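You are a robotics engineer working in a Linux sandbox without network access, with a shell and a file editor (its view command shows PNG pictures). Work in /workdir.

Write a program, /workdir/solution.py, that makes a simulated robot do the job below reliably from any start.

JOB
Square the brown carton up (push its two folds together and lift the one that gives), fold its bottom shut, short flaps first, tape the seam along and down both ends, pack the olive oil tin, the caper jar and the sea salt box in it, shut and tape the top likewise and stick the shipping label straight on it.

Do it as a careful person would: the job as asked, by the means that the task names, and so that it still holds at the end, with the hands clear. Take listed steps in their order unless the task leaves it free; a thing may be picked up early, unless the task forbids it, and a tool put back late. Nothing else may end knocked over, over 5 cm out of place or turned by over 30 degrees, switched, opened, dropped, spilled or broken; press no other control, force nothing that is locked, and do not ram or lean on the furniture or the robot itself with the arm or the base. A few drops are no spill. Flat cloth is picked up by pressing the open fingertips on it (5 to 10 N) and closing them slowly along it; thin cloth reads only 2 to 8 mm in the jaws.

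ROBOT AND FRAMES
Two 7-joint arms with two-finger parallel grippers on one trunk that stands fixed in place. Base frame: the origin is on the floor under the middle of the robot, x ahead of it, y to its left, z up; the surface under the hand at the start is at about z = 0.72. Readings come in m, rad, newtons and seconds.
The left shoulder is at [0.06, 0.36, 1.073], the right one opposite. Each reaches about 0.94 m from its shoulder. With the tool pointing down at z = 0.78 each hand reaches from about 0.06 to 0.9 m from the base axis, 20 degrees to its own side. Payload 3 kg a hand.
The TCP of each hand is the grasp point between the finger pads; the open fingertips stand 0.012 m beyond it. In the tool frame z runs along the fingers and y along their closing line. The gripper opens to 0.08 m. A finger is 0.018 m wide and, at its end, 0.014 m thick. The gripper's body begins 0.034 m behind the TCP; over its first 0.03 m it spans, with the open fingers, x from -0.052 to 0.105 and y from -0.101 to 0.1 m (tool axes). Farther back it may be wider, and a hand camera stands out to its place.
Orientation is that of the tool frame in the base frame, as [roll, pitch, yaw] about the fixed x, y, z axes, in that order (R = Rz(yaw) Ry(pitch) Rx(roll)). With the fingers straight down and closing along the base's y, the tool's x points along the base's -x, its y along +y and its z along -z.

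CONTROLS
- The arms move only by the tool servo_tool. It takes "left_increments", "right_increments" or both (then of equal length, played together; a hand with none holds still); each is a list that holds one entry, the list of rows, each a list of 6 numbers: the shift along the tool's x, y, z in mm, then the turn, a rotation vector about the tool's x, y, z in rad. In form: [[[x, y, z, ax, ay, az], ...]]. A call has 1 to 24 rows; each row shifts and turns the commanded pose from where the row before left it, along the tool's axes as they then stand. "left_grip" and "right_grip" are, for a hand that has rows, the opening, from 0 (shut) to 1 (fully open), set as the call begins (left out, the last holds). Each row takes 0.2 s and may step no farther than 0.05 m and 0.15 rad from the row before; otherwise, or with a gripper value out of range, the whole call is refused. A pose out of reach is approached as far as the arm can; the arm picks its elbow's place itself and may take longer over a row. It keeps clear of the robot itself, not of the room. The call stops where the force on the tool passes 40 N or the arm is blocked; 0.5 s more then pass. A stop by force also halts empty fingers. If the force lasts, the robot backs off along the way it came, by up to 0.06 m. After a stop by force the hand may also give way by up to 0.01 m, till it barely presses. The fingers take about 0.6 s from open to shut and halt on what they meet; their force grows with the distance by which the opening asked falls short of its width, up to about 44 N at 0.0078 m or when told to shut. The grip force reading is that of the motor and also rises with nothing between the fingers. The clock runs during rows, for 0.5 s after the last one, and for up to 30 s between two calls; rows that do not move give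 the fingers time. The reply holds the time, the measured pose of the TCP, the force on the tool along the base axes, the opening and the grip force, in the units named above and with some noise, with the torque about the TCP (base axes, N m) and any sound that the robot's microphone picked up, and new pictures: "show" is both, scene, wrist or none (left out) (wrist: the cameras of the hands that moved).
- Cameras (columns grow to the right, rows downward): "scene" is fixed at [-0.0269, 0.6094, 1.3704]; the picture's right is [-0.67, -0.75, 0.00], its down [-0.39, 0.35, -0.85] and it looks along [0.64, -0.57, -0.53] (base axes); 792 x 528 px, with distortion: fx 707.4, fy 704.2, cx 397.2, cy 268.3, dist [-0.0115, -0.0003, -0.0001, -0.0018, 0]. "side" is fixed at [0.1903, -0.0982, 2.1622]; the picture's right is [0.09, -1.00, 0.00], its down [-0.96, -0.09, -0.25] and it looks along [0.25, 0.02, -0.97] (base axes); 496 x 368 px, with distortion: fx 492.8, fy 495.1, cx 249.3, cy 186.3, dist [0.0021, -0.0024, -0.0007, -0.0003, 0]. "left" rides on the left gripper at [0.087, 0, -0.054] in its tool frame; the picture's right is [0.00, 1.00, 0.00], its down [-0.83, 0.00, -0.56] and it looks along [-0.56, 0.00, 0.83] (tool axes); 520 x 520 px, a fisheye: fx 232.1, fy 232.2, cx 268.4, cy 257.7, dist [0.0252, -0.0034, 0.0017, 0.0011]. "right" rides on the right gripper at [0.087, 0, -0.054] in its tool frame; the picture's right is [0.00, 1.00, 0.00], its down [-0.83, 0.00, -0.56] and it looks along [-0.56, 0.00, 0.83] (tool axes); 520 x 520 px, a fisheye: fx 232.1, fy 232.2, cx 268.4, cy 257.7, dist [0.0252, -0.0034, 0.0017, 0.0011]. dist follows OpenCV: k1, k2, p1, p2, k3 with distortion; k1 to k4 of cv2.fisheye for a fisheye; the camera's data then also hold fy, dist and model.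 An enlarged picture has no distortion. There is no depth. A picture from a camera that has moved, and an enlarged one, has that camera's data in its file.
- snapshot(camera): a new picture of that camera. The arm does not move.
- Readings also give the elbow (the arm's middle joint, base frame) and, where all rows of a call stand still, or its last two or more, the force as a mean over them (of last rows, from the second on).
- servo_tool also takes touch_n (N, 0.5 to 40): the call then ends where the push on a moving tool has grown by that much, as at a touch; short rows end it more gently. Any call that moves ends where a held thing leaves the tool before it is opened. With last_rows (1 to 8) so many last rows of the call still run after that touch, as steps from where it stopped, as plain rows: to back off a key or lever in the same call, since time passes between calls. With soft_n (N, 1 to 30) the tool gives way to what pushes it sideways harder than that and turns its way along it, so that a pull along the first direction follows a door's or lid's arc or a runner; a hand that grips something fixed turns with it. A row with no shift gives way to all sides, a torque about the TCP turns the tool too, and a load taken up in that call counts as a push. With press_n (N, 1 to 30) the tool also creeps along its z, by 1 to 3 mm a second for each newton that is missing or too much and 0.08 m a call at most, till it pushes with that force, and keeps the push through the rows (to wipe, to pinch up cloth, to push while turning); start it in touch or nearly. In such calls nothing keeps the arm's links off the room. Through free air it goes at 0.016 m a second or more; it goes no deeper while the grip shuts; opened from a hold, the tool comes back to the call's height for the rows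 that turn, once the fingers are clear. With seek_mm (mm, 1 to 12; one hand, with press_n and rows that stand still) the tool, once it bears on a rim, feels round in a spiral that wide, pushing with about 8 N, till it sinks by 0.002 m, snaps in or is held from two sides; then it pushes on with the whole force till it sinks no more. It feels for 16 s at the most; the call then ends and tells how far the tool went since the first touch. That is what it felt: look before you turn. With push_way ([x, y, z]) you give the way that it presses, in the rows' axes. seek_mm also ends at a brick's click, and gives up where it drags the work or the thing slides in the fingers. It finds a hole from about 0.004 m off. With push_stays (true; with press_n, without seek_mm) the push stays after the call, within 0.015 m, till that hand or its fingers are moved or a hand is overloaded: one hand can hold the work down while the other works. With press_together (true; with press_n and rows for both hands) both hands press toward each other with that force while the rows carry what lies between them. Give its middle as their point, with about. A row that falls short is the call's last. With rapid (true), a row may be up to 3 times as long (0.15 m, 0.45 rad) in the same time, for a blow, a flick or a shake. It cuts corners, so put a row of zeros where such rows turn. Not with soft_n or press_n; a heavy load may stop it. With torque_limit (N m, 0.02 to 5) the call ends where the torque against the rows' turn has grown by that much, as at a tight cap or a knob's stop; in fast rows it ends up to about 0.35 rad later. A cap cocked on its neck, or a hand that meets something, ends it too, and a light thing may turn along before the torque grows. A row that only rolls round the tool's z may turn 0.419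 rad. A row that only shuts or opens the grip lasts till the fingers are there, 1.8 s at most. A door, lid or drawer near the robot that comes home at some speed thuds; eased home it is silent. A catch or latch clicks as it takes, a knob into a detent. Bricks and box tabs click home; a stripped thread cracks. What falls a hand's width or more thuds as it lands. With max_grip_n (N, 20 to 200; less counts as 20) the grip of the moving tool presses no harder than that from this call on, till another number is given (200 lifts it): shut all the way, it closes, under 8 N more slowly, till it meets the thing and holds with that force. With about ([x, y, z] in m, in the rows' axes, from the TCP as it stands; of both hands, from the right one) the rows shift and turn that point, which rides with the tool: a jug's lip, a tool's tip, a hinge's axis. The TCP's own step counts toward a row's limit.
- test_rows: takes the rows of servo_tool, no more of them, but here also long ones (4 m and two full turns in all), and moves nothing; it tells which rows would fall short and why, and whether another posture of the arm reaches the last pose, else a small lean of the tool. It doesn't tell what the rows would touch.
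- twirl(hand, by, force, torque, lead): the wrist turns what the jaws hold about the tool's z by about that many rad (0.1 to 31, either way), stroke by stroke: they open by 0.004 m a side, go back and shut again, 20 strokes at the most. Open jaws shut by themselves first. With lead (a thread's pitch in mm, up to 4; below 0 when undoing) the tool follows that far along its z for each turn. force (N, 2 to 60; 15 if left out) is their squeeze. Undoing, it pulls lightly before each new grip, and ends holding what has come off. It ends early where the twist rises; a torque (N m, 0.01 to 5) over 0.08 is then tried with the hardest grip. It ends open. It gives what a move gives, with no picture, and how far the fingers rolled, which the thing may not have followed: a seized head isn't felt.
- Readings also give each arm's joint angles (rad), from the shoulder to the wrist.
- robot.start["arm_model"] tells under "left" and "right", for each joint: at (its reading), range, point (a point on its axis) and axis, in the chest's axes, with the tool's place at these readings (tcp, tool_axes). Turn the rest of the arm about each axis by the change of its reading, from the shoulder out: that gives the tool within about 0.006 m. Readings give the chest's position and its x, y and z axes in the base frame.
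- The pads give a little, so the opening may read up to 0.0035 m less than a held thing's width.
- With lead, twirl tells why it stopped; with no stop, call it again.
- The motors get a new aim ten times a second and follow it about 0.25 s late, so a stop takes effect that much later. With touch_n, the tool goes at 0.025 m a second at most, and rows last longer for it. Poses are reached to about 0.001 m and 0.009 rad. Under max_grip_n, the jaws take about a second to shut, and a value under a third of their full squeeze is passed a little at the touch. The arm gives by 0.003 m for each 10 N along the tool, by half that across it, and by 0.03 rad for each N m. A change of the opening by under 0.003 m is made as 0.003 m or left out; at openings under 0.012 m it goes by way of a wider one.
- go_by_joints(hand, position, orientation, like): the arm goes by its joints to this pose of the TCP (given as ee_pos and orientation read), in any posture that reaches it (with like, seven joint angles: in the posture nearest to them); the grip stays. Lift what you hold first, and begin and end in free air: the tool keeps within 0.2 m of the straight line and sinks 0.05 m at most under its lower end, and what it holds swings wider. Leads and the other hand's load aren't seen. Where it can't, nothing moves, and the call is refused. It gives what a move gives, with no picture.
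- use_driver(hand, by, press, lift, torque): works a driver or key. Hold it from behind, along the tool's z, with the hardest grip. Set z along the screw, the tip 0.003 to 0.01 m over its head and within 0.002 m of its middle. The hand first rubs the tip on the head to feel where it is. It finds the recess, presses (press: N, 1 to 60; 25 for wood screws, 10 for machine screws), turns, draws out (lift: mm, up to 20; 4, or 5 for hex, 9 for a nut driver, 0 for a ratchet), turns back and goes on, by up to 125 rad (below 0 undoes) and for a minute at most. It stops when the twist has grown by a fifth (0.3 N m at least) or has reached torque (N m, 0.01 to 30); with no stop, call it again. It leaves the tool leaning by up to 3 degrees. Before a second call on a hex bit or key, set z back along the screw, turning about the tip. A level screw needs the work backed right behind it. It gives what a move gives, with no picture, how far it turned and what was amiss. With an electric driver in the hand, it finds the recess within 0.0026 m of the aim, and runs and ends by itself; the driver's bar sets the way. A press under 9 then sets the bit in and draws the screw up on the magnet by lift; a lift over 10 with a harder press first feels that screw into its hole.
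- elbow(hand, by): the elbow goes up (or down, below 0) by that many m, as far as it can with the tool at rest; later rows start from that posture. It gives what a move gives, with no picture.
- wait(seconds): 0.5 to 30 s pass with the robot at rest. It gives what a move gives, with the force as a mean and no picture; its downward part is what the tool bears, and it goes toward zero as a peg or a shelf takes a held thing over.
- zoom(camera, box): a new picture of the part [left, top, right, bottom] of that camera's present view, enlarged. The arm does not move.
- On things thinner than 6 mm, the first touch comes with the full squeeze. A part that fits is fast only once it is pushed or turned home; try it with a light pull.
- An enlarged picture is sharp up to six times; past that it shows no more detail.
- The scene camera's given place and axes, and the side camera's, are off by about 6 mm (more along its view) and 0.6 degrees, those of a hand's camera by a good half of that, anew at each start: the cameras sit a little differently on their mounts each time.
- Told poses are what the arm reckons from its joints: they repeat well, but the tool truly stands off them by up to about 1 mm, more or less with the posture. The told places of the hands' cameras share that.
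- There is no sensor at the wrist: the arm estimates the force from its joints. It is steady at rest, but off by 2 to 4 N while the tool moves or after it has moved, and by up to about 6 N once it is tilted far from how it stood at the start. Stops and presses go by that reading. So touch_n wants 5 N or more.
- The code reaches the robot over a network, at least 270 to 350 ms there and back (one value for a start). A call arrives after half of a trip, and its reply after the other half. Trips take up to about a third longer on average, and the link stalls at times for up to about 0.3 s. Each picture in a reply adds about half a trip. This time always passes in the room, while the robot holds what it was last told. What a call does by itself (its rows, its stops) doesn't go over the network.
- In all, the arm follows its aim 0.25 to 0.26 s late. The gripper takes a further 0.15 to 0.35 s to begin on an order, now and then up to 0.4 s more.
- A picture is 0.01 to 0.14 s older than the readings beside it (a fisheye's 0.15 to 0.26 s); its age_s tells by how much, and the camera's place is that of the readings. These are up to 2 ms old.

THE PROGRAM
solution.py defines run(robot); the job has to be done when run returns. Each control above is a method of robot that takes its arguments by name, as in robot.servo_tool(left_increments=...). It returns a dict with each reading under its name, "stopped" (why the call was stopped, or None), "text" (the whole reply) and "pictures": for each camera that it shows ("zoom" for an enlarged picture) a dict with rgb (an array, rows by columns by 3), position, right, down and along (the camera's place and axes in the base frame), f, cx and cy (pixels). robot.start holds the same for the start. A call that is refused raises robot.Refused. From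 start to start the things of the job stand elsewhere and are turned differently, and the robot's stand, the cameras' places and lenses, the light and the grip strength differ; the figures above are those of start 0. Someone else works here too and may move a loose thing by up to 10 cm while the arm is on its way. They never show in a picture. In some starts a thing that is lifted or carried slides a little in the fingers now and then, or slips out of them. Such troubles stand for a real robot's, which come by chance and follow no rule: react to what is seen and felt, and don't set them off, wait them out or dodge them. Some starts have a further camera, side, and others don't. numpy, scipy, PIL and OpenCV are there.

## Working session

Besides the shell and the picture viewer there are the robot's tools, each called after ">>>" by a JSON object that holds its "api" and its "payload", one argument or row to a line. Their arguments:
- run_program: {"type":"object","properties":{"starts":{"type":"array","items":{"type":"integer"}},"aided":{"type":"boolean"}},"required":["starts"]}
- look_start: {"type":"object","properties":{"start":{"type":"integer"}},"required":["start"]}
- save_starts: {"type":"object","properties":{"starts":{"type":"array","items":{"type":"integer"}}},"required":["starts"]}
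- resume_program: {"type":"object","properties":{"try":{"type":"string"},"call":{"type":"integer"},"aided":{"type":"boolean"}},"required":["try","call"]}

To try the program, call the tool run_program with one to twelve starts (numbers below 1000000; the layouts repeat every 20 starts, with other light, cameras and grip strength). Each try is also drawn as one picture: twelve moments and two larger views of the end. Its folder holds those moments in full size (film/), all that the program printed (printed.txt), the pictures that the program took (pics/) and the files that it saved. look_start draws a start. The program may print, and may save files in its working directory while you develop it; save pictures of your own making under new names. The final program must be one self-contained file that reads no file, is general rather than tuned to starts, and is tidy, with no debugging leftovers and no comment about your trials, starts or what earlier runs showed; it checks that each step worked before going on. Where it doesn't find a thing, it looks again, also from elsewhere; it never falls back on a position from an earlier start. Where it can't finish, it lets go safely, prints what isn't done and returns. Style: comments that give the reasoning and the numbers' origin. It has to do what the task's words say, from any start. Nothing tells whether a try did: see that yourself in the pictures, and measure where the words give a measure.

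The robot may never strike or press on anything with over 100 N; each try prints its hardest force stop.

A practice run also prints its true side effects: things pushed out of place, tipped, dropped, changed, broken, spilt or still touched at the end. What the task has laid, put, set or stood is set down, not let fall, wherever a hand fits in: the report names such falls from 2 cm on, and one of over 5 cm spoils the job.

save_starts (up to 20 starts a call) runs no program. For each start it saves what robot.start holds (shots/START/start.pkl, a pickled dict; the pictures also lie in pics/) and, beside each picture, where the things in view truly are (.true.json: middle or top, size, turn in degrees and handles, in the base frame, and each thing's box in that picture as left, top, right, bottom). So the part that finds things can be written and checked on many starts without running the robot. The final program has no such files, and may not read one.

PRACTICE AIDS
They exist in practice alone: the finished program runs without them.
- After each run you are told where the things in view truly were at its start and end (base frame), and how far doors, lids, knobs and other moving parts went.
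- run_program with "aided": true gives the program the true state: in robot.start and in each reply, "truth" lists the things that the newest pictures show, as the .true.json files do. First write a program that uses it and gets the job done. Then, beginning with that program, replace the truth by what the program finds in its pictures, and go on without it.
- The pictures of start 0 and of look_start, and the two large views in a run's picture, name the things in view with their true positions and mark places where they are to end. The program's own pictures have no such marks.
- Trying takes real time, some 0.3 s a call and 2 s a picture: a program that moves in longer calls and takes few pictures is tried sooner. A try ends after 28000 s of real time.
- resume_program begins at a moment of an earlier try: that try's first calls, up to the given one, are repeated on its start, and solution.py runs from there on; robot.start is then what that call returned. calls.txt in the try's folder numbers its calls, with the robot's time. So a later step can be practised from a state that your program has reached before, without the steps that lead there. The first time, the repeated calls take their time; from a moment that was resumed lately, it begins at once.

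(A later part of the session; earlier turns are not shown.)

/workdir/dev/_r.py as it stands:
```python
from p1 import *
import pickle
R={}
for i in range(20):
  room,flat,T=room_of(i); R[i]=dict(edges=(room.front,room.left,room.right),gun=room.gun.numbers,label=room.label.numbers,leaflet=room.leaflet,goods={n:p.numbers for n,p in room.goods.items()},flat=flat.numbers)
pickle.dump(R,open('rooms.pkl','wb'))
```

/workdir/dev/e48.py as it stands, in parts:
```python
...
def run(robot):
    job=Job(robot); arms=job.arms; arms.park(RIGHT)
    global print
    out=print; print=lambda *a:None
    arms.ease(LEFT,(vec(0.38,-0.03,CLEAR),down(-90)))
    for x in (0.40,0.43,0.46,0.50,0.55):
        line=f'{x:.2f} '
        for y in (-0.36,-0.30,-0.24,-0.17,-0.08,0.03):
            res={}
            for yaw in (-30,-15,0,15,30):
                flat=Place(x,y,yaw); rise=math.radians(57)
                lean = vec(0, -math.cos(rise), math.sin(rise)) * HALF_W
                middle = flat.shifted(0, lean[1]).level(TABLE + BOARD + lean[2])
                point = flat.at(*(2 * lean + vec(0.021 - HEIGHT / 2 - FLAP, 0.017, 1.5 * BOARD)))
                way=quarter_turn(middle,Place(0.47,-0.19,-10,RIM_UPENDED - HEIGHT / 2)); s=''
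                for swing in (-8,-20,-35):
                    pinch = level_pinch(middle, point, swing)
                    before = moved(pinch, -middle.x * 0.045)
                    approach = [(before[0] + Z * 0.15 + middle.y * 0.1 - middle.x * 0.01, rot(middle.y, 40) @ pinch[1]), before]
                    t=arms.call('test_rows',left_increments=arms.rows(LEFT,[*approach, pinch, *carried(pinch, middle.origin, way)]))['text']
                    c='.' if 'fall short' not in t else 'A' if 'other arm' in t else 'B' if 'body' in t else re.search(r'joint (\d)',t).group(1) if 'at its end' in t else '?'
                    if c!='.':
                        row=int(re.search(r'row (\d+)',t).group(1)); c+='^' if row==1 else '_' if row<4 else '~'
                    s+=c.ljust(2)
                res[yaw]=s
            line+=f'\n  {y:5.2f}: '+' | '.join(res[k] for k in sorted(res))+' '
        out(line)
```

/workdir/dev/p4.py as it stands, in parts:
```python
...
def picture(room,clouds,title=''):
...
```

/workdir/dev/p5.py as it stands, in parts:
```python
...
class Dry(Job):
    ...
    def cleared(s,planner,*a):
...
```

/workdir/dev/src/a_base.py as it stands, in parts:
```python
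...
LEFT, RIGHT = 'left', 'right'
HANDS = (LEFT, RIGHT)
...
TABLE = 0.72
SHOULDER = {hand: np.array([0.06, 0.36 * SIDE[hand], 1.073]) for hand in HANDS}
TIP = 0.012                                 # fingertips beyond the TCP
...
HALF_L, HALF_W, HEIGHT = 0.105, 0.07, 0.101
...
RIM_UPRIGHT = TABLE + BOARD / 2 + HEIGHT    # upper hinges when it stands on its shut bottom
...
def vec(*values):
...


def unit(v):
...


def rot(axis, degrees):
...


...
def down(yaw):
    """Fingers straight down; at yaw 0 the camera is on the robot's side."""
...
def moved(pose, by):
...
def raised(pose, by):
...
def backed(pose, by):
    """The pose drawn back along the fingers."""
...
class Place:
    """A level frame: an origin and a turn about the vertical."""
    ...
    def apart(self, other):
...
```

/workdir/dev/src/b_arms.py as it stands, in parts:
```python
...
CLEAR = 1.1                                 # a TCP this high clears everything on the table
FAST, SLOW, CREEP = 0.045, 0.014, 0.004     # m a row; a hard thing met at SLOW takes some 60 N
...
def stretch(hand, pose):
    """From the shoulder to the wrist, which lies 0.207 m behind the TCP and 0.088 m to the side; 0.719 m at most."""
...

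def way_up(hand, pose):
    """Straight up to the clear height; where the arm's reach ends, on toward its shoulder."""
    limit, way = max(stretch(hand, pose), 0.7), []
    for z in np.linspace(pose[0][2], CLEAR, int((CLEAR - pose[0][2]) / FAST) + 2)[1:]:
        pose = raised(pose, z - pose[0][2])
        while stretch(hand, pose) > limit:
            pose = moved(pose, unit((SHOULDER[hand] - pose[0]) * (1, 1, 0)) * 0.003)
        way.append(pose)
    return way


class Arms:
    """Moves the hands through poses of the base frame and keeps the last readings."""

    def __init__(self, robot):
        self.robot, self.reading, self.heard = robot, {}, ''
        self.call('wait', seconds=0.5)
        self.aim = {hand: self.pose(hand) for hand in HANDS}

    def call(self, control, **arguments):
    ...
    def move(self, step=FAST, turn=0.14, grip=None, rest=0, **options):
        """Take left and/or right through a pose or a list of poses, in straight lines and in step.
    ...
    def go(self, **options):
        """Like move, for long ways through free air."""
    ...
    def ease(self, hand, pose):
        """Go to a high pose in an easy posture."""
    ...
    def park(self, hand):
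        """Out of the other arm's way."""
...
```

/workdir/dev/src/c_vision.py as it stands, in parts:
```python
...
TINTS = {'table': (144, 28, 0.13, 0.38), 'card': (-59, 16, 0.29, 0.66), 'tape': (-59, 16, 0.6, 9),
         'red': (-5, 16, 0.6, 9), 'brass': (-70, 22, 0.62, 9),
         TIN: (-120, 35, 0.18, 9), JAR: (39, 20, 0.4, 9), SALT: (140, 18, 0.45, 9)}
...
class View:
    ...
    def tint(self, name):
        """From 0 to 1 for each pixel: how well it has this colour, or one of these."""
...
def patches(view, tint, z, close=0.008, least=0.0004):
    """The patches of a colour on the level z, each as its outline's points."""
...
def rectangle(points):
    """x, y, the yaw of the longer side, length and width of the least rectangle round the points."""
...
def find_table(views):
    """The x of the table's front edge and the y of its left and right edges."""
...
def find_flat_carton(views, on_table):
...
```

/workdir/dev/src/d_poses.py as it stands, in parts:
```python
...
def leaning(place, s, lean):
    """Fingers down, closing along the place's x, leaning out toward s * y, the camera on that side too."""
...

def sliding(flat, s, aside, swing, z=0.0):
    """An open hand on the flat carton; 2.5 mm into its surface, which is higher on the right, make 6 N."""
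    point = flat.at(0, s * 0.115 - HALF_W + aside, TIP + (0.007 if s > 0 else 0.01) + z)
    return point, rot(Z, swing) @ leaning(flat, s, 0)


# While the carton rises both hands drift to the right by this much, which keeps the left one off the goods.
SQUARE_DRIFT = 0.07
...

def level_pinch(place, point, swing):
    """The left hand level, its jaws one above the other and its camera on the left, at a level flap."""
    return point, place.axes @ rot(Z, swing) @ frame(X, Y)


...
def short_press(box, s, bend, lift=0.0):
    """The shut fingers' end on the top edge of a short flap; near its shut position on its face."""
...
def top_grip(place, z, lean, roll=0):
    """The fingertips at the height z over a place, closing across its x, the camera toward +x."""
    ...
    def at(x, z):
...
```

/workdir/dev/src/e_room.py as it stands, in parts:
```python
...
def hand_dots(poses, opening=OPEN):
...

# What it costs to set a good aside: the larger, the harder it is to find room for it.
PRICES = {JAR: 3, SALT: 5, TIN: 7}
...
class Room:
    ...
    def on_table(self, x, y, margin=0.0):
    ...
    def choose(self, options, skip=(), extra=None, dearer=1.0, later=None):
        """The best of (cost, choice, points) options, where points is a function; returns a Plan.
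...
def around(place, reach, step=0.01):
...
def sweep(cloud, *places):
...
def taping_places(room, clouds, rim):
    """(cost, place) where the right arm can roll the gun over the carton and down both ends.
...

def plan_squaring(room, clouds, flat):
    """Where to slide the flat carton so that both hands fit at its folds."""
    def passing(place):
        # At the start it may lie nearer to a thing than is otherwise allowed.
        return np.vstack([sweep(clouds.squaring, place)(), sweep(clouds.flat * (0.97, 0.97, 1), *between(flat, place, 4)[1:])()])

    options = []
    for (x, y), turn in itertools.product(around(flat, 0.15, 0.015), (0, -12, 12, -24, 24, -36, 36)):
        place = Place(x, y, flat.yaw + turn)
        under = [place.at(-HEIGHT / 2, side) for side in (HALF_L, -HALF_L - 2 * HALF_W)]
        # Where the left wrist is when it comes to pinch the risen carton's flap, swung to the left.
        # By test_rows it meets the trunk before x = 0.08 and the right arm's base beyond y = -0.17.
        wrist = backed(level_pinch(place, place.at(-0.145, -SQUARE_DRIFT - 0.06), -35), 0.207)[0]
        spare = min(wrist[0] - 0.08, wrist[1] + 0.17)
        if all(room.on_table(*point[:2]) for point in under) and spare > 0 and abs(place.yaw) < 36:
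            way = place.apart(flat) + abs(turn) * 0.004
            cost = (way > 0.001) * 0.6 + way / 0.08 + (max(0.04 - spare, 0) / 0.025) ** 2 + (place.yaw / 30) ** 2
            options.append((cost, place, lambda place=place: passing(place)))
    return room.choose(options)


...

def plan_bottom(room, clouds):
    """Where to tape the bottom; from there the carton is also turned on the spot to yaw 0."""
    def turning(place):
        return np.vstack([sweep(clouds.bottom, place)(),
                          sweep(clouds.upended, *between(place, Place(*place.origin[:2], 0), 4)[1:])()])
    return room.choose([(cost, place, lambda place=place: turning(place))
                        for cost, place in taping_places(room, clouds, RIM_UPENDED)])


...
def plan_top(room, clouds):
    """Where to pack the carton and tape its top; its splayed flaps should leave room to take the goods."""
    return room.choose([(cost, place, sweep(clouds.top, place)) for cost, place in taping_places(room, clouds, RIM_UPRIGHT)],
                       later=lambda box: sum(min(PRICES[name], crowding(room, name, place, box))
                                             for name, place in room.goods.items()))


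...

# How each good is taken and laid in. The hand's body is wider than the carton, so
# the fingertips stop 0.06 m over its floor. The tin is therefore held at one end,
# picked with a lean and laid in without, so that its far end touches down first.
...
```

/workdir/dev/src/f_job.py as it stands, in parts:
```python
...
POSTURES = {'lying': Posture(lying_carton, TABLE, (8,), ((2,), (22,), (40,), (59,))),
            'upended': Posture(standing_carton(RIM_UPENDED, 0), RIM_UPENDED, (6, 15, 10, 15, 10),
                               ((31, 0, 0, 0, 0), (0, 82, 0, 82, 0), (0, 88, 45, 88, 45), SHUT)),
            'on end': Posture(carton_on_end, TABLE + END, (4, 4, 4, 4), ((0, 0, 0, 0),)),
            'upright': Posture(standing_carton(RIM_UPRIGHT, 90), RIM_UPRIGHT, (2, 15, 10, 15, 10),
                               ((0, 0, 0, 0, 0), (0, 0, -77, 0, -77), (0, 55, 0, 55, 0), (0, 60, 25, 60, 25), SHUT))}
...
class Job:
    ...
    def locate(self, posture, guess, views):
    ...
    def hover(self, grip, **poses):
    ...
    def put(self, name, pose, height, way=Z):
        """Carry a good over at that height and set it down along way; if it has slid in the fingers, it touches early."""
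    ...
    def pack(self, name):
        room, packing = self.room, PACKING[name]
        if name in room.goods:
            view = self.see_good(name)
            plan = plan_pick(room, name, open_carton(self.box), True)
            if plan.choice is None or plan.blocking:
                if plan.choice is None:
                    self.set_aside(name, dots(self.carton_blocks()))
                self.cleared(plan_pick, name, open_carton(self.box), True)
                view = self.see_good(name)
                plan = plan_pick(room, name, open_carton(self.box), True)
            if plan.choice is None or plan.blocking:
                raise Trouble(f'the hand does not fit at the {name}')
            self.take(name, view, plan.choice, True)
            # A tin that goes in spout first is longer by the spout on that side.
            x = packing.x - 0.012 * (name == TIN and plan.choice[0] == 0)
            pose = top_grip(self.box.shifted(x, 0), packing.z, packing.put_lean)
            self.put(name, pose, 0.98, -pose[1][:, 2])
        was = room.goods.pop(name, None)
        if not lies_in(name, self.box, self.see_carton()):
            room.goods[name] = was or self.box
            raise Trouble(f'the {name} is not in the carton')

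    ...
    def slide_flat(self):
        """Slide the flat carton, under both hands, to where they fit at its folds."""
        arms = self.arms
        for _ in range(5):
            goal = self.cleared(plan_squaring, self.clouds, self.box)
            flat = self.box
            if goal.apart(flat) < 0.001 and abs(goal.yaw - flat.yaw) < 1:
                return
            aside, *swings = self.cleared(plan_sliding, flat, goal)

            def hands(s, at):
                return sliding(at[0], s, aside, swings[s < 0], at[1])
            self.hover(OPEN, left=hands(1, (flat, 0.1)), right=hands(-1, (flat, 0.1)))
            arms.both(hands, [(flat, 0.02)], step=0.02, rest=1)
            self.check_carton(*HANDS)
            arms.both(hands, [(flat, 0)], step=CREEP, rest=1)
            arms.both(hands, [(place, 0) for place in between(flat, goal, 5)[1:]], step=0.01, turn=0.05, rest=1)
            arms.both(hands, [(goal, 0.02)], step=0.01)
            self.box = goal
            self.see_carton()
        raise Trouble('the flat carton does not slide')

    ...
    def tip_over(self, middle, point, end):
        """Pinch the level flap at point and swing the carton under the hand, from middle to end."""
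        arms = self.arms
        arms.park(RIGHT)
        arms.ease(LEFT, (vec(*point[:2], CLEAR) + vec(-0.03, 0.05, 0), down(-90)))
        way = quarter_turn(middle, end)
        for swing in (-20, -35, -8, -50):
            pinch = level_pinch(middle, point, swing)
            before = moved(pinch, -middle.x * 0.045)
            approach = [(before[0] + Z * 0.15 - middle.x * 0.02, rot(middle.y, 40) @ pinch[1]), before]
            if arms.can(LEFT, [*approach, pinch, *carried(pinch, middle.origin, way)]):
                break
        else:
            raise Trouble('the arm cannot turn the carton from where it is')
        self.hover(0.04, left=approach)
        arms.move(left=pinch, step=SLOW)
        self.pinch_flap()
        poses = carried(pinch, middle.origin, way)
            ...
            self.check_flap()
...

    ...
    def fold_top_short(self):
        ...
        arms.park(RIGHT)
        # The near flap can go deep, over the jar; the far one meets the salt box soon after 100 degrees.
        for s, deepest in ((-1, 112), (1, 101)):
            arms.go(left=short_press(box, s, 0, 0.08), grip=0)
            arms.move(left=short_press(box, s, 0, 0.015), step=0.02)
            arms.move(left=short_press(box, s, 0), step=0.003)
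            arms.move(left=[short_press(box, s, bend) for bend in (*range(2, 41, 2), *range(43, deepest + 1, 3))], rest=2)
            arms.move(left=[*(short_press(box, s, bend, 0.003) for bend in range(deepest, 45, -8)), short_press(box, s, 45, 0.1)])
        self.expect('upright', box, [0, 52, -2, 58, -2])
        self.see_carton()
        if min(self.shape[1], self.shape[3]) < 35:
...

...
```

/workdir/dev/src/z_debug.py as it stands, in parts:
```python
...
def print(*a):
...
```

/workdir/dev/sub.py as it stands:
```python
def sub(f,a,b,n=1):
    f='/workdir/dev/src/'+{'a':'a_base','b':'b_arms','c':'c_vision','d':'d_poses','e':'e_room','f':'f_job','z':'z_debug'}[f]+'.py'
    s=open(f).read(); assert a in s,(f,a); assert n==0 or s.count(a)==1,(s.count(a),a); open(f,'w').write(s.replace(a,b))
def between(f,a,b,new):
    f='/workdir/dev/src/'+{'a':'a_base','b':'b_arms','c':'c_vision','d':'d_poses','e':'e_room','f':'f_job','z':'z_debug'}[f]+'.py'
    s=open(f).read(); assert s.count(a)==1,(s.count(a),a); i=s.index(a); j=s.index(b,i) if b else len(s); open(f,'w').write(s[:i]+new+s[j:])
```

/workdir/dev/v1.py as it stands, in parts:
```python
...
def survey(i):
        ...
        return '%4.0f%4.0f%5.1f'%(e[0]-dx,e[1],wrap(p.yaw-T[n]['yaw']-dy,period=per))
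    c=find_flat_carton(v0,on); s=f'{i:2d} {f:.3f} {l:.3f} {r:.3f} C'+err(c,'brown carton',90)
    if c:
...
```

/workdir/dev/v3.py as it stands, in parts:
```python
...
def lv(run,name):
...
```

```bash
cd /workdir/dev; cp -r src src_bak3; python3 - <<'EOF'
from sub import *
between('b',"def way_up(hand, pose):","class Arms:",'''def elbow_room(hand, pose):
    """How much nearer to the shoulder an upright hand could be and still rise: the elbow folds no more at 0.3 m."""
    return float(np.linalg.norm((pose[0] - SHOULDER[hand])[:2])) - 0.3


def way_up(hand, pose):
    """Straight up to the clear height, but in or out where the arm's reach ends."""
    limit, way = max(stretch(hand, pose), 0.7), []
    inward = unit((SHOULDER[hand] - pose[0]) * (1, 1, 0)) * 0.003
    for z in np.linspace(pose[0][2], CLEAR, int((CLEAR - pose[0][2]) / FAST) + 2)[1:]:
        pose = raised(pose, z - pose[0][2])
        while stretch(hand, pose) > limit:
            pose = moved(pose, inward)
        while stretch(hand, pose) < 0.225:
            pose = moved(pose, -inward)
        way.append(pose)
    return way


''')
between('d',"def sliding(flat","# While the carton rises",'''def sliding(flat, s, stance, z=0.0):
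    """An open hand on the flat carton; 2.5 mm into its surface, which is higher on the right, make 6 N."""
    ahead, aside, *swings = stance
    point = flat.at(ahead * (s < 0), s * 0.115 - HALF_W + aside, TIP + (0.007 if s > 0 else 0.01) + z)
    return point, rot(Z, swings[s < 0]) @ leaning(flat, s, 0)


''')
between('e',"def plan_squaring(","def plan_bottom(",'''def pinching_room(flat, swing):
    """How far the left arm is from its limits when it comes to pinch the risen carton's flap.

    By test_rows its wrist meets the trunk before x = 0.09 and the right arm's base beyond
    y = -0.21, and flips where the hand points less than 30 degrees off the arm's line.
    """
    x, y, _ = backed(level_pinch(flat, flat.at(-0.145, -SQUARE_DRIFT - 0.06), swing), 0.207)[0]
    line = math.degrees(math.atan2(y - SHOULDER[LEFT][1], x - SHOULDER[LEFT][0]))
    return min(x - 0.09, y + 0.21, (flat.yaw + swing - line - 30) * 0.004, 0.06 - y)


def plan_squaring(room, clouds, flat):
    """Where to slide the flat carton so that both hands fit at its folds, and the left one can then turn it."""
    def passing(place):
        # At the start it may lie nearer to a thing than is otherwise allowed.
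        return np.vstack([sweep(clouds.squaring, place)(), sweep(clouds.flat * (0.97, 0.97, 1), *between(flat, place, 4)[1:])()])

    options = []
    for (x, y), turn in itertools.product(around(flat, 0.15, 0.015), (0, -10, 10, -20, 20, -30, 30, -45, 45)):
        place = Place(x, y, flat.yaw + turn)
        under = [place.at(-HEIGHT / 2, side) for side in (HALF_L, -HALF_L - 2 * HALF_W)]
        if abs(place.yaw) < 36 and all(room.on_table(*point[:2]) for point in under):
            spare = min(max(pinching_room(place, swing) for swing in SWINGS), elbow_room(RIGHT, (under[1] - place.x * -HEIGHT / 2,)))
            way = place.apart(flat) + abs(turn) * 0.004
            cost = (way > 0.001) * 0.6 + way / 0.08 + (max(0.04 - spare, 0) / 0.025) ** 2 + (place.yaw / 30) ** 2
            if spare > 0.003:
                options.append((cost, place, lambda place=place: passing(place)))
    return room.choose(options)


def plan_sliding(room, flat, goal):
    """Where on the flat carton, and turned how, the two hands clear the things beside it."""
    places, swings = between(flat, goal, 4), (0, 45, -45, 90, -90)
    options = []
    for stance in itertools.product((0, 0.05), (0, 0.025, -0.025), swings, swings):
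        spare = min(elbow_room(RIGHT, sliding(place, -1, stance)) for place in places)
        options.append((np.abs(stance) @ (10, 20, 0.005, 0.005) + (max(0.02 - spare, 0) / 0.012) ** 2, stance,
                        lambda stance=stance: hand_dots([sliding(place, s, stance) for place in places for s in (1, -1)])))
    return room.choose(options)


''')
sub('e',"elbow_room(RIGHT, (under[1] - place.x * -HEIGHT / 2,)))","elbow_room(RIGHT, place.at(0, fold)))")
sub('e',"        under = [place.at(-HEIGHT / 2, side) for side in (HALF_L, -HALF_L - 2 * HALF_W)]\n        if abs(place.yaw) < 36 and all(room.on_table(*point[:2]) for point in under):",
 "        if abs(place.yaw) < 36 and all(room.on_table(*place.at(-HEIGHT / 2, side)[:2]) for side in (HALF_L, fold)):")
sub('e',"    options = []\n    for (x, y), turn in itertools.product(around(flat, 0.15","    options, fold = [], -HALF_L - 2 * HALF_W\n    for (x, y), turn in itertools.product(around(flat, 0.15")
sub('e',"elbow_room(RIGHT, sliding(place, -1, stance))","elbow_room(RIGHT, sliding(place, -1, stance)[0])")
sub('b',"def elbow_room(hand, pose):","def elbow_room(hand, point):")
sub('b',"(pose[0] - SHOULDER[hand])[:2])) - 0.3","(point - SHOULDER[hand])[:2])) - 0.3")
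sub('d','''def level_pinch(place''','''SWINGS = (-20, -28, -12, -35, -5)           # beyond these the hand's body would meet the flap


def level_pinch(place''')
sub('e','''    return room.choose([(cost, place, sweep(clouds.top, place)) for cost, place in taping_places(room, clouds, RIM_UPRIGHT)],
''','''    return room.choose([(cost, place, sweep(clouds.top, place)) for cost, place in taping_places(room, clouds, RIM_UPRIGHT)
                        if stretch(LEFT, top_grip(place, CARRY, 0)) < 0.703],
''')
sub('e',"# How each good is taken","XXCARRY\n# How each good is taken")
sub('e',"XXCARRY\n","")
sub('e',"# What it costs to set a good aside","CARRY = TABLE + 0.26                        # the TCP's height when it carries a good over the upright flaps\n\n# What it costs to set a good aside")
sub('f',"self.put(name, pose, 0.98, -pose[1][:, 2])","self.put(name, pose, CARRY, -pose[1][:, 2])")
sub('f','''            aside, *swings = self.cleared(plan_sliding, flat, goal)

            def hands(s, at):
                return sliding(at[0], s, aside, swings[s < 0], at[1])
''','''            stance = self.cleared(plan_sliding, flat, goal)

            def hands(s, at):
                return sliding(at[0], s, stance, at[1])
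''')
sub('f','''        arms.ease(LEFT, (vec(*point[:2], CLEAR) + vec(-0.03, 0.05, 0), down(-90)))
''','''        arms.ease(LEFT, (vec(max(point[0] - 0.03, 0.38), max(point[1] + 0.1, -0.1), CLEAR), down(-90)))
''')
sub('f',"for swing in (-20, -35, -8, -50):","for swing in SWINGS:")
sub('f',"approach = [(before[0] + Z * 0.15 - middle.x * 0.02, rot(middle.y, 40) @ pinch[1]), before]","approach = [(before[0] + middle.axes @ vec(-0.02, 0.1, 0.15), rot(middle.y, 40) @ pinch[1]), before]")
sub('f','''        arms.park(RIGHT)
        # The near flap can go deep, over the jar; the far one meets the salt box soon after 100 degrees.
        for s, deepest in ((-1, 112), (1, 101)):
            arms.go(left=short_press(box, s, 0, 0.08), grip=0)
            arms.move(left=short_press(box, s, 0, 0.015), step=0.02)
            arms.move(left=short_press(box, s, 0), step=0.003)
            arms.move(left=[short_press(box, s, bend) for bend in (*range(2, 41, 2), *range(43, deepest + 1, 3))], rest=2)
            arms.move(left=[*(short_press(box, s, bend, 0.003) for bend in range(deepest, 45, -8)), short_press(box, s, 45, 0.1)])
''','''        # The near flap can go deep, over the jar; the far one meets the salt box soon after 100 degrees.
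        for hand, other, s, deepest in ((LEFT, RIGHT, -1, 112), (RIGHT, LEFT, 1, 101)):
            arms.park(other)
            self.hover(0, **{hand: short_press(box, s, 0, 0.08)})
            arms.move(**{hand: short_press(box, s, 0, 0.015)}, step=0.02)
            arms.move(**{hand: short_press(box, s, 0)}, step=0.003)
            arms.move(**{hand: [short_press(box, s, bend) for bend in (*range(2, 41, 2), *range(43, deepest + 1, 3))]}, rest=2)
            arms.move(**{hand: [*(short_press(box, s, bend, 0.003) for bend in range(deepest, 45, -8)), short_press(box, s, 45, 0.1)]})
''')
sub('f',"            self.hover(0, **{hand: short_press(box, s, 0, 0.08)})\n","            arms.go(**{hand: short_press(box, s, 0, 0.08)}, grip=0)\n")
EOF
cat p3.py | head -20
(python3 p5.py 0 1 2 3 4 5 6 7 8 9 > /tmp/p5a.txt 2>&1 &) ; python3 p5.py 10 11 12 13 14 15 16 17 18 19 > /tmp/p5b.txt 2>&1; sleep 20; cat /tmp/p5a.txt /tmp/p5b.txt
```

```text
"""offline dry run of all planning with true places"""
exec(open('v3.py').read())
import tab,copy
def fp(p): return 'None' if p is None else ('(%.0f,%.0f,%.0f)'%(p.origin[0]*1000,p.origin[1]*1000,p.yaw) if isinstance(p,Place) else str(p))
if __name__=='__main__':
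    import os
    if not os.path.exists('rooms.pkl'):
        import subprocess
        open('_r.py','w').write("from p1 import *\nimport pickle\nR={}\nfor i in range(20):\n  room,flat,T=room_of(i); R[i]=dict(edges=(room.front,room.left,room.right),gun=room.gun.numbers,label=room.label.numbers,leaflet=room.leaflet,goods={n:p.numbers for n,p in room.goods.items()},flat=flat.numbers)\npickle.dump(R,open('rooms.pkl','wb'))")
        subprocess.run(['python3','_r.py'])
    for i,r in pickle.load(open('rooms.pkl','rb')).items(): print(i,np.round(r['edges'],2),'flat',r['flat'],'tin',r['goods'][TIN],'jar',r['goods'][JAR][:2],'salt',r['goods'][SALT],'lab',r['label'])
 0 squ(470,-40,-16)< tin10> sli sho bot cla on_ top pic(180, -14, 0) pic(30, 16, 0) pic(180, 0, 0) lab(460,-133,42)  10s
 1 [tin>(389,143,225)]squ(463,-88,-12) sli sho bot cla on_ top pic(0, -14, 0) pic(75, 16, 0) pic(180, 0, 0) lab(486,-259,13)  17s
 2 squ(453,-45,-2) sli sho bot cla on_ top [box>(795,243,65)]pic(0, -14, 0) pic(30, 16, 0) pic(0, 0, 0) lab(491,-173,37)  8s
 3 [jar>(599,46,0)]squ(481,-207,-18) sli sho bot cla on_ top [box>(764,46,-100)][jar>(644,76,0)]pic(180, -14, 0) pic(75, 16, 0) pic(180, 0, 0) lab(524,-311,25)  19s
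 4 squ(476,-33,-15)< tin9> sli sho bot cla on_ top pic(0, -14, 0) pic(75, 16, 0) pic(180, 0, 0) lab(513,-214,45)  16s
 5 squ(472,-112,-10) sli sho bot cla on_ top pic(180, -14, 0) pic(30, 16, 0) pic(0, 0, 0) lab(528,-271,42)  6s
 6 [jar>(695,95,0)]squ(490,-19,-20)< tin10> sli sho bot cla on_ top pic(180, -14, 0) pic(75, 16, 0) pic(0, 0, 0) lab(452,-138,43)  14s
 7 [jar>(542,112,-45)]squ(437,-157,-15)< tin10> sli sho bot cla on_ top pic(180, -14, 0) pic(120, 16, 0) pic(180, 0, 0) lab(493,-284,31)  14s
 8 [jar>(724,137,-90)]squ(449,-5,-18)< box10> sli sho bot cla on_ top<abel6> pic(0, -14, 0) pic(165, 16, 0) pic(0, 0, -15) lab(420,-144,48)  19s
 9 [jar>(375,-32,-90)]squ(470,-225,-20) sli sho bot cla on_ top [jar>(360,13,-90)]pic(180, -14, 0) pic(180, 16, 0) pic(180, 0, 0) lab(527,-354,27)  17s
10 [tin>(289,219,-119)][box>(619,144,-108)]squ(413,21,-7)<roll7> sli sho bot cla on_ top pic(180, -14, 0) pic(165, 16, 0) pic(180, 0, 0) lab(410,-201,7)  25s
11 squ(433,-168,-11)< tin10> sli sho bot cla on_ top pic(0, -14, 0) pic(75, 16, 0) pic(0, 0, 0) lab(493,-284,31)  9s
12 [tin>(280,191,-97)]squ(422,-34,-5) sli sho bot cla on_ top pic(0, -14, 0) pic(75, 16, 0) pic(0, 0, 0)<lids8> lab(541,-183,53)  18s
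13 squ(448,-118,-6) sli sho bot cla on_ top pic(180, -14, 0) pic(165, 16, 0) pic(180, 0, 0) lab(472,-259,16)  9s
14 squ(473,-71,-10)<roll8> sli sho bot cla on_ top<eder6> [jar>(295,-31,0)]pic(180, -14, 0) pic(75, 16, 0) pic(180, 0, 0) lab(502,-231,19)  18s
15 squ(521,-103,-15) sli sho bot cla on_ top [box>(629,10,68)]pic(180, -14, 0) pic(75, 16, 0) pic(0, 0, 0) lab(485,4,4)  5s
16 squ(478,-262,-26)< jar7> sli sho bot cla on_ top<eder6> pic(0, -14, 0) pic(165, 16, 0) pic(180, 0, 0) lab(475,-298,33)  6s
17 [jar>(512,100,0)]squ(490,-143,-23) sli sho bot cla on_ top pic(0, -14, 0) pic(75, 16, 0) pic(180, 0, 0) lab(519,-288,28)  14s
18 squ(418,-111,-12)< tin4> sli sho bot cla on_ top<eder6> pic(0, -14, 0) pic(105, 16, 0) pic(180, 0, 15)<eder8> lab(483,-239,35)  12s
19 [tin>(428,145,211)]squ(487,-98,-8) sli sho bot cla on_ top pic(180, -14, 0) pic(30, 16, 0) pic(0, 0, 0) lab(531,-275,22)  14s
```

```bash
cd /workdir; for d in runs/070*; do grep -B1 -A1 "seems to have" $d/log.txt | grep -v seems | sed "s/^/$(basename $d | cut -c10-) /" | cut -c1-150; done; echo; cat runs/070*/log.txt | grep "^  hover" | awk '{a=substr($5,2); b=substr($6,2); if (a<0.5||b>0.12) print}' | tr '\n' ';' | sed 's/  hover//g'; grep -B3 -A3 "not as expected" runs/070_start6/log.txt | cut -c1-200
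```

```text
4   hover v074l (3.2,0.9) 0.0 a0.39 b0.41
4   TROUBLE1 #74 upend:1741 tip_over:1720 hover:1508 check_carton:2177 check_carton:1504 
4 --
4   hover v107l (1.4,0.5) -2.1 a0.37 b0.30
4   TROUBLE2 #108 fold_bottom_short:1799 hover:1508 check_carton:2177 check_carton:1504 
4 --
4   hover v149l (-1.4,0.5) -0.0 a0.35 b0.39
4   TROUBLE3 #149 shut_and_tape:1999 fold_long:1880 hover:1508 check_carton:2177 check_carton:1504 
4 --
4   hover v242l (-2.2,-3.5) 0.1 a0.36 b0.35
4   TROUBLE5 #242 shut_and_tape:1999 fold_long:1880 hover:1508 check_carton:2177 check_carton:1504 
5   hover v089l (-0.9,1.1) -0.0 a0.68 b0.31
5   TROUBLE1 #89 shift_to_station:1815 hover:1508 check_carton:2177 check_carton:1504 
6   hover v048l (-0.1,-0.6) -0.2 a0.68 b1.00
6   TROUBLE1 #49 square:1681 check_carton:2177 check_carton:1504 

 v061l (0.8,-0.7) 0.7 a0.78 b0.18; v095l (0.9,0.6) -0.4 a0.71 b0.17; v210l (1.0,1.5) 0.6 a0.48 b0.03; v090l (0.9,-0.2) -0.2 a0.81 b0.26; v062l (1.6,-2.2) -0.1 a0.83 b0.20; v111l (1.7,-1.5) -0.3 a0.79 b0.26; v074l (3.2,0.9) 0.0 a0.39 b0.41; v092l (3.2,0.8) 0.1 a0.30 b0.39; v107l (1.4,0.5) -2.1 a0.37 b0.30; v123l (2.2,0.6) -2.6 a0.40 b0.29; v137l (4.3,-0.1) 0.0 a0.56 b0.18; v149l (-1.4,0.5) -0.0 a0.35 b0.39; v165l (-1.2,0.4) -0.0 a0.38 b0.38; v242l (-2.2,-3.5) 0.1 a0.36 b0.35; v258l (-1.9,-4.0) 0.1 a0.35 b0.36; v041l (0.6,1.6) 0.3 a0.70 b0.20; v089l (-0.9,1.1) -0.0 a0.68 b0.31; v104l (-0.8,0.6) 0.1 a0.67 b0.22; v205l (-8.4,7.1) -0.4 a0.42 b0.10; v048l (-0.1,-0.6) -0.2 a0.68 b1.00; v069l (-1.6,-1.3) 0.1 a0.79 b0.22; v229l (1.5,3.5) 1.5 a0.42 b0.21; v177l (2.5,1.8) 1.0 a0.55 b0.13; v273l (0.7,0.2) -0.1 a0.80 b0.17;  #201 see (459,-142,-0.3) d(-1,-0) (2,90,90,90,90) a0.64 e(-0.7,0.1,0.0)max1.3 dyaw-0.3 kbf=90 fbf=90 lbf=90 lw=87 rbf=90
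  plan_on_end (489,-142,-10.0)  0.0s
  #213 see (489,-146,-8.3) d(0,-4) (0,-2,-0,2) a0.44 e(-0.4,-0.7,0.3)max2.7 dyaw0.7 kbf=90 fbf=90 lbf=90 rbf=90
laying it on its end: the carton is not as expected
  TROUBLE2 #213 lay_on_end:1778 see_carton:1474 
  #220 see (472,-134,-7.6) d(-17,9) (19,13,-5,19,13) a0.17 e(-28.1,-9.6,-23.0)max116.6 dyaw1.4 kbf=90 fbf=90 lbf=90 rbf=90
  #220 see (462,-138,-79.8) d(3,5) (28,-1,3,15,0) a0.13 e(-4.8,0.9,-23.0)max103.2 dyaw19.2 kbf=90 fbf=90 lbf=90 rbf=90
```

```bash
cd /workdir/dev; cat > t10.py <<'EOF'
exec(open('v3.py').read())
ims=[]
for run,n in (('070_start4','v074l'),('070_start4','v149l'),('070_start5','v089l'),('070_start6','v048l')):
    v=lv(run,n); ims.append(np.vstack([v.picture['rgb'][:330,...,::-1],cv2.cvtColor(np.uint8(v.tint(('card','tape'))[:330]*255),cv2.COLOR_GRAY2BGR)]))
    m=(v.tint('card')[:330]>0.3); print(n,v.eye.cast,v.eye.table_level,'hue',np.percentile(v.hue[:330][m],[5,50,95]),'sat',np.percentile(v.saturation[:330][m],[5,50,95]))
im=np.hstack(ims); cv2.imwrite('/tmp/a.jpg',cv2.resize(im,None,fx=.7,fy=.7,interpolation=cv2.INTER_AREA),[1,90])
EOF
python3 t10.py
```

```text
v074l [-0.03  0.04] 125.0 hue [-62.54 -57.8  -54.59] sat [0.28 0.34 0.43]
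v149l [-0.03  0.04] 125.0 hue [-60.06 -57.82 -51.25] sat [0.29 0.32 0.53]
v089l [ 0.01 -0.06] 107.0 hue [-60.53 -57.33 -54.03] sat [0.32 0.39 0.49]
v048l [ 0.02 -0.03] 107.0 hue [-60.96 -57.36 -53.93] sat [0.29 0.36 0.48]
```

View /tmp/a.jpg

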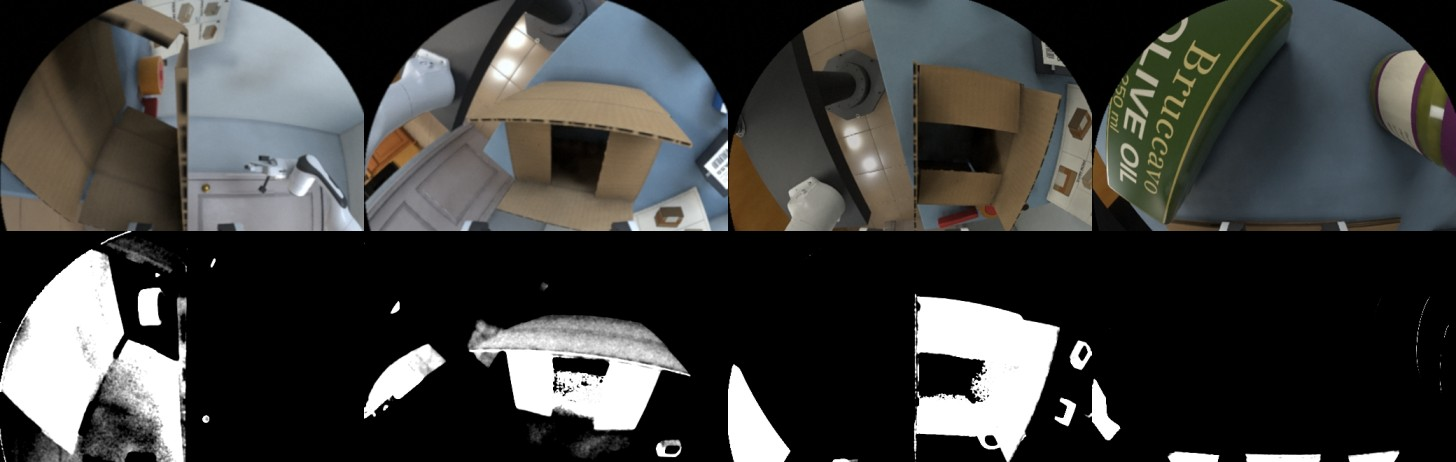

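```bash
cd /workdir/dev; cat > t11.py <<'EOF'
exec(open('v3.py').read())
import re,os
def hovers(run):
    d=rd(run); fits=[json.loads(l) for l in open(d+'/fits.txt')]; k=-1; cur=None; out=[]; trouble=False
    for l in open(d+'/log.txt'):
        if ' see (' in l: k+=1; cur=(fits[k][0],np.array(fits[k][3]))
        m=re.match(r'  cal .*\((-?\d+),(-?\d+),(-?[\d.]+)\)',l)
        if m: cur=('lying',vec(int(m[1])/1000,int(m[2])/1000,float(m[3]),2))
        m=re.match(r'  hover v(\d+)(\w)',l)
        if m:
            names=[f'v{m[1]}{m[2]}']; nx=f'v{int(m[1])+1:03d}r'
            if m[2]=='l' and os.path.exists(f'{d}/{nx}.png'): names.append(nx)
            out.append((run,names,*cur))
    return out
def fits(run): return [(run,*json.loads(l)) for l in open(rd(run)+'/fits.txt')]
RUNS=[f'070_start{k}' for k in (1,3,4,5,6,7,8,9,11,13)]+['068_start0','068_start2']
def rd(p): return f'/workdir/runs/{p}'
if __name__=='__main__':
  for least in (0.29,0.24,0.2):
    TINTS['card']=(-59,16,least,0.66); s=f'{least} '
    for run in ('070_start4','070_start5','070_start6','070_start13','068_start2'):
        ag=[];dv=[]
        F=[f for f in fits(run) if f[5]>0.42][::2]
        for _,name,guess,names,num,a in F:
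            n,a2=Job.locate(None,POSTURES[name],np.array(guess),[lv(run,x) for x in names]); ag.append(a2); dv.append(np.linalg.norm((n-num)[:2])*1000)
        s+=f'| {run[9:]}: min {min(ag):.2f} mean {np.mean(ag):.2f} dev {max(dv):.1f} '
    print(s,flush=True)
EOF
time python3 t11.py
```

```text
0.29 | 4: min 0.46 mean 0.58 dev 0.0 | 5: min 0.49 mean 0.73 dev 0.0 | 6: min 0.44 mean 0.78 dev 0.0 | 13: min 0.49 mean 0.73 dev 0.0 | 2: min 0.64 mean 0.78 dev 0.0 
0.24 | 4: min 0.17 mean 0.71 dev 12.6 | 5: min 0.48 mean 0.77 dev 0.4 | 6: min 0.06 mean 0.78 dev 34.7 | 13: min 0.49 mean 0.76 dev 0.3 | 2: min 0.65 mean 0.83 dev 0.2 
0.2 | 4: min 0.09 mean 0.72 dev 26.2 | 5: min 0.49 mean 0.76 dev 0.5 | 6: min 0.07 mean 0.76 dev 36.9 | 13: min 0.50 mean 0.74 dev 0.3 | 2: min 0.62 mean 0.80 dev 0.4 
real	0m34.379s
user	0m33.270s
sys	0m0.264s
```

```bash
cd /workdir/dev; cat > t12.py <<'EOF'
exec(open('t11.py').read().split("if __name__")[0])
for run in ('070_start4','070_start5','070_start6','070_start13','070_start3','070_start1'):
    seen=set()
    for _,name,guess,names,num,a in fits(run):
        if a<=0.42 or names[0] in seen: continue
        seen.add(names[0]); o=[]
        for least in (0.29,0.24,0.2):
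            TINTS['card']=(-59,16,least,0.66)
            n,a2=Job.locate(None,POSTURES[name],np.array(guess),[lv(run,x) for x in names]); o.append((a2,np.linalg.norm((n-num)[:2])*1000))
        if min(x[0] for x in o)<0.56: print(run[9:],name,names,'g',np.round((np.array(guess)-num)[:3]*(1000,1000,1)),np.round(num[3:]),' '.join('%.2f/%.1f'%x for x in o))
EOF
time python3 t12.py
```

```text
4 lying ['v082l', 'v083r'] g [-45.  -0.  27.] [57.] 0.57/0.0 0.17/12.6 0.09/26.2
4 upended ['v104l', 'v105r'] g [ 5.  6. -0.] [28.  1.  1. 13. -2.] 0.53/0.0 0.73/0.3 0.76/0.3
4 upended ['v116l', 'v117r'] g [-1. -0.  0.] [27.  2.  0. 12. -1.] 0.48/0.0 0.71/0.3 0.72/0.3
4 upended ['v120l', 'v121r'] g [ 0.  0. -0.] [27.  1.  1. 12. -1.] 0.48/0.0 0.66/0.3 0.71/0.2
4 upended ['v133l', 'v134r'] g [ 2. -3.  2.] [ 3. 74.  1. 88. -2.] 0.50/0.0 0.71/0.8 0.73/1.0
4 upended ['v225l', 'v226r'] g [-1.  2.  0.] [ 2. 90. 90. 90. 90.] 0.46/0.0 0.66/0.4 0.67/0.5
4 upended ['v234l', 'v235r'] g [0. 0. 0.] [ 1. 87. 70. 84. 70.] 0.56/0.0 0.73/0.4 0.73/0.5
4 upended ['v238l', 'v239r'] g [0. 0. 0.] [ 1. 82. 70. 82. 70.] 0.56/0.0 0.72/0.3 0.73/0.5
4 upended ['v315l', 'v316r'] g [ 0.  1. -0.] [ 2. 90. 90. 90. 90.] 0.49/0.0 0.70/0.1 0.71/0.2
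5 upended ['v096l', 'v097r'] g [-0.  0.  0.] [  3. -11.  -0.  -6.   0.] 0.49/0.0 0.53/0.1 0.53/0.1
6 on end ['v212l', 'v213r'] g [-0.  4. -2.] [ 0. -2. -0.  2.] 0.44/0.0 0.52/0.5 0.53/0.6
6 on end ['v219l', 'v220r'] g [-0.  4. -1.] [ 0. -1. -0.  3.] 0.50/0.0 0.56/0.2 0.57/0.3
6 on end ['v223l', 'v224r'] g [ 0.  0. -0.] [ 0. -2. -0.  4.] 0.48/0.0 0.55/0.2 0.55/0.4
13 upended ['v170l', 'v171r'] g [-0.  1.  0.] [ 2. 22. -4.  0. -3.] 0.49/0.0 0.49/0.1 0.50/0.2
3 upended ['v191l', 'v192r'] g [ 1. -0.  0.] [ 2. 23. -4.  0. -5.] 0.43/0.0 0.44/0.0 0.43/0.0
3 upended ['v253l', 'v254r'] g [ 1. -0.  0.] [ 2. 23. -4. 23. -5.] 0.45/0.0 0.47/0.1 0.44/0.2
3 upended ['v315l', 'v316r'] g [ 1. -1.  0.] [ 2. 22. -4.  0. -5.] 0.42/0.0 0.44/0.1 0.45/0.1
1 on end ['v204l', 'v205r'] g [-0.  2.  1.] [ 0. -1. -0.  3.] 0.54/0.0 0.61/0.5 0.60/0.3
real	0m54.639s
user	0m52.940s
sys	0m0.493s
```

```bash
cd /workdir/dev; head -c 1500 p1.py; echo; head -c 1200 v1.py; ls ../runs | tr '\n' ' ' | cut -c1-2500
```

```text
from v1 import *
exec(''.join(open(f'/workdir/dev/src/{n}.py').read() for n in ('b_arms','d_poses','e_room')))
def room_of(i):
    V,eye,T=survey(i); v0=[V['v0',h] for h in HANDS]; room=Room(*find_table(v0)); on=room.on_table
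    c=find_flat_carton(v0[:1],on) or find_flat_carton(v0[1:],on)
    p,a=fit(lying_carton,vec(*c.numbers,2),(0.02,0.02,5,0.1),list(V.values()),'card',True)
    room.gun=find_gun(v0,on); room.label=find_label(v0,on); room.leaflet=find_leaflet(v0[1],room)
    for n in GOODS: room.goods[n]=find_good(n,v0[:1],on)
    return room,Place(*p[:3]),T
def fp(r):
    p,b=r; return ('(%.2f %.2f %3.0f)'%tuple(p.numbers) if p else '(   None    )')+''.join(n[-3] for n in b).ljust(2)
if __name__=='__main__':
  t0=time.time(); cl=Clouds(); print(time.time()-t0,{k:len(v) for k,v in vars(cl).items()})
  for i in range(20):
    room,flat,T=room_of(i); t0=time.time(); pr=2.0
    sq=plan_squaring(room,cl,flat,pr); b=plan_bottom(room,cl,pr); s=f'{i:2d} lf%.2f %.2f %.2f'%room.leaflet+' tin%4.0f '%wrap(room.goods[TIN].yaw-T[TIN]['yaw'])+fp((flat,[]))+'sq'+fp(sq)+'bot'+fp(b)
    if b[0]:
        c=plan_clamping(room,cl,b[0],pr); s+='sh'+fp(plan_short_flaps(room,cl,b[0],pr))+'cl'+fp(c)+'end'+fp(plan_on_end(room,cl,c[0] or b[0],pr))
    t=plan_top(room,cl,pr); print(s+'top'+fp(t),t[0] and plan_label(room,t[0]),'%.1fs'%(time.time()-t0))

import glob,json,time,sys
exec(open('/workdir/dev/src/a_base.py').read()+open('/workdir/dev/src/c_vision.py').read())
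np.set_printoptions(precision=1,suppress=True,linewidth=200)
def load(name):
    p=json.load(open(name+'.json')); p['rgb']=cv2.imread(name+'.png')[...,::-1].copy(); return p
def rundir(i): return glob.glob(f'/workdir/runs/04[01]_start{i}')[0]
def survey(i):
    d=rundir(i); P={(v,h):load(f'{d}/{v}_{h}') for v in ('v0','v1') for h in HANDS}
    eye={h:Eye(P['v0',h]['rgb']) for h in HANDS}; return {k:View(p,eye[k[1]]) for k,p in P.items()},eye,json.load(open(d+'/truth.json'))
if __name__=='__main__':
  for i in list(range(20))+[30]:
    t0=time.time(); V,eye,T=survey(i); v0=[V['v0',h] for h in HANDS]
    f,l,r=find_table(v0); on=lambda x,y:x>f and r<y<l
    def err(p,n,dy=0,per=360,key='centre',dx=0):
        if p is None: return '   None    '
        if n not in T: return ' notruth '
        c=T[n][key]; c=c[0] if key=='handles' else c
        e=Place(c[0],c[1],T[n]['yaw']+dy).local(p.origin)*1000
        return '%4.0f%4.0f%5.1f'%(e[0]-dx,e[1],wrap(p.yaw-T[n]['yaw']-dy,period=per))
    c=find_flat_carton(v0,on); s=f'{i:2d} {f:.3f} {l:.3f} {r:.3f} C'+err(c,'brown cart002_start2 003_start0 004_start5 005_start5 006_start5 007_start6 008_start6 009_start6 010_start6 011_start6 012_start5 013_start5 014_start5 015_start5 016_start5 017_start5 018_start5 019_start5 020_start5 021_start5 022_start5 023_start5 024_start5 025_start5 026_start5 027_start5 028_start5 029_start5 030_start5 031_start5 032_start5 033_start5 034_start5 035_start5 036_start5 037_start5 038_start5 039_start5 040_start0 040_start1 040_start10 040_start11 040_start2 040_start3 040_start4 040_start5 040_start6 040_start7 040_start8 040_start9 041_start12 041_start13 041_start14 041_start15 041_start16 041_start17 041_start18 041_start19 041_start30 042_start5 043_start5 044_start5 045_start5 046_start5 047_start5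 048_start5 049_start5 050_start5 051_start5 052_start5 053_start5 054_start5 055_start5 056_start5 057_start5 058_start5 059_start5 060_start5 061_start5 062_start5 063_start5 064_start5 065_start0 065_start1 065_start2 065_start3 066_start0 066_start1 066_start2 066_start3 066_start4 066_start5 066_start6 066_start7 067_start5 068_start0 068_start1 068_start2 068_start3 068_start4 068_start5 068_start6 068_start7 069_start1 069_start2 069_start4 070_start1 070_start10 070_start11 070_start12 070_start13 070_start3 070_start4 070_start5 070_start6 070_start7 070_start8 070_start9 071_start4 072_start4 073_start5 
```

```bash
cd /workdir/dev; cat > t13.py <<'EOF'
from v1 import *
import itertools
for i in list(range(20))+[30]:
    s=f'{i:2d}'
    for least in (0.29,0.23):
        TINTS['card']=(-59,16,least,0.66)
        V,eye,T=survey(i); v0=[V['v0',h] for h in HANDS]; f,l,r=find_table(v0); on=lambda x,y:x>f and r<y<l
        for v in v0:
            ps=[rectangle(p) for p in patches(v,'card',TABLE+.008,least=.03)]; ps=[p for p in ps if on(*p[:2])]
            c=find_flat_carton([v],on); t=T['brown carton']['centre']
            s+=' | '+' '.join('%.0fx%.0f'%(p[3]*1000,p[4]*1000) for p in ps)+(' e%.0f'%(math.dist(c.origin[:2],t[:2])*1000) if c else ' NONE')
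        h=v0[0]; m=(h.tint('card')>0.5); s+=' sat%.2f'%np.median(h.saturation[m])
    print(s,flush=True)
EOF
python3 t13.py
```

```text
 0 | 347x237 e4 | 341x236 e1 sat0.38 | 350x240 e4 | 345x240 e1 sat0.38
 1 | 368x237 e8 | 357x238 e3 sat0.37 | 376x248 e8 | 364x242 e3 sat0.37
 2 | 348x239 e11 | 342x237 e1 sat0.36 | 356x244 e11 | 346x241 e1 sat0.36
 3 | 346x235 e8 | 341x234 e4 sat0.38 | 355x245 e8 | 344x238 e4 sat0.38
 4 | 536x277 NONE | 348x237 e4 sat0.36 | 537x278 NONE | 353x243 e4 sat0.36
 5 | 342x234 e4 | 342x236 e8 sat0.38 | 346x238 e4 | 346x240 e9 sat0.38
 6 | 343x238 e5 | 350x234 e3 sat0.38 | 454x314 NONE | 352x238 e3 sat0.37
 7 | 343x240 e7 | 340x243 e2 sat0.38 | 347x246 e7 | 368x250 e2 sat0.38
 8 | 352x240 e10 | 336x234 e1 sat0.38 | 356x244 e10 | 340x237 e2 sat0.38
 9 | 348x236 e4 | 342x236 e2 sat0.37 | 352x240 e4 | 344x238 e2 sat0.37
10 | 350x243 e6 | 339x236 e8 sat0.37 | 354x248 e6 | 343x238 e8 sat0.37
11 | 372x240 e10 | 404x238 e3 sat0.39 | 387x243 e10 | 406x241 e3 sat0.39
12 | 349x238 e4 | 342x247 e3 sat0.38 | 353x242 e4 | 345x250 e3 sat0.38
13 | 350x240 e8 | 342x236 e9 sat0.37 | 356x244 e8 | 346x240 e9 sat0.37
14 | 342x232 e7 | 338x234 e4 sat0.38 | 346x236 e7 | 344x238 e4 sat0.38
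15 | 346x240 e4 | 343x241 e2 sat0.37 | 353x247 e4 | 348x247 e2 sat0.37
16 | 344x235 e2 | 339x234 e6 sat0.38 | 348x239 e2 | 342x238 e6 sat0.38
17 | 476x354 NONE | 340x242 e9 sat0.38 | 482x355 NONE | 380x285 e9 sat0.37
18 | 346x236 e3 | 343x238 e7 sat0.39 | 351x239 e3 | 348x241 e7 sat0.38
19 | 347x237 e2 | 341x236 e4 sat0.38 | 351x239 e1 | 345x239 e4 sat0.38
30 | 345x238 e5 | 340x233 e7 sat0.38 | 349x243 e5 | 345x235 e6 sat0.37
```

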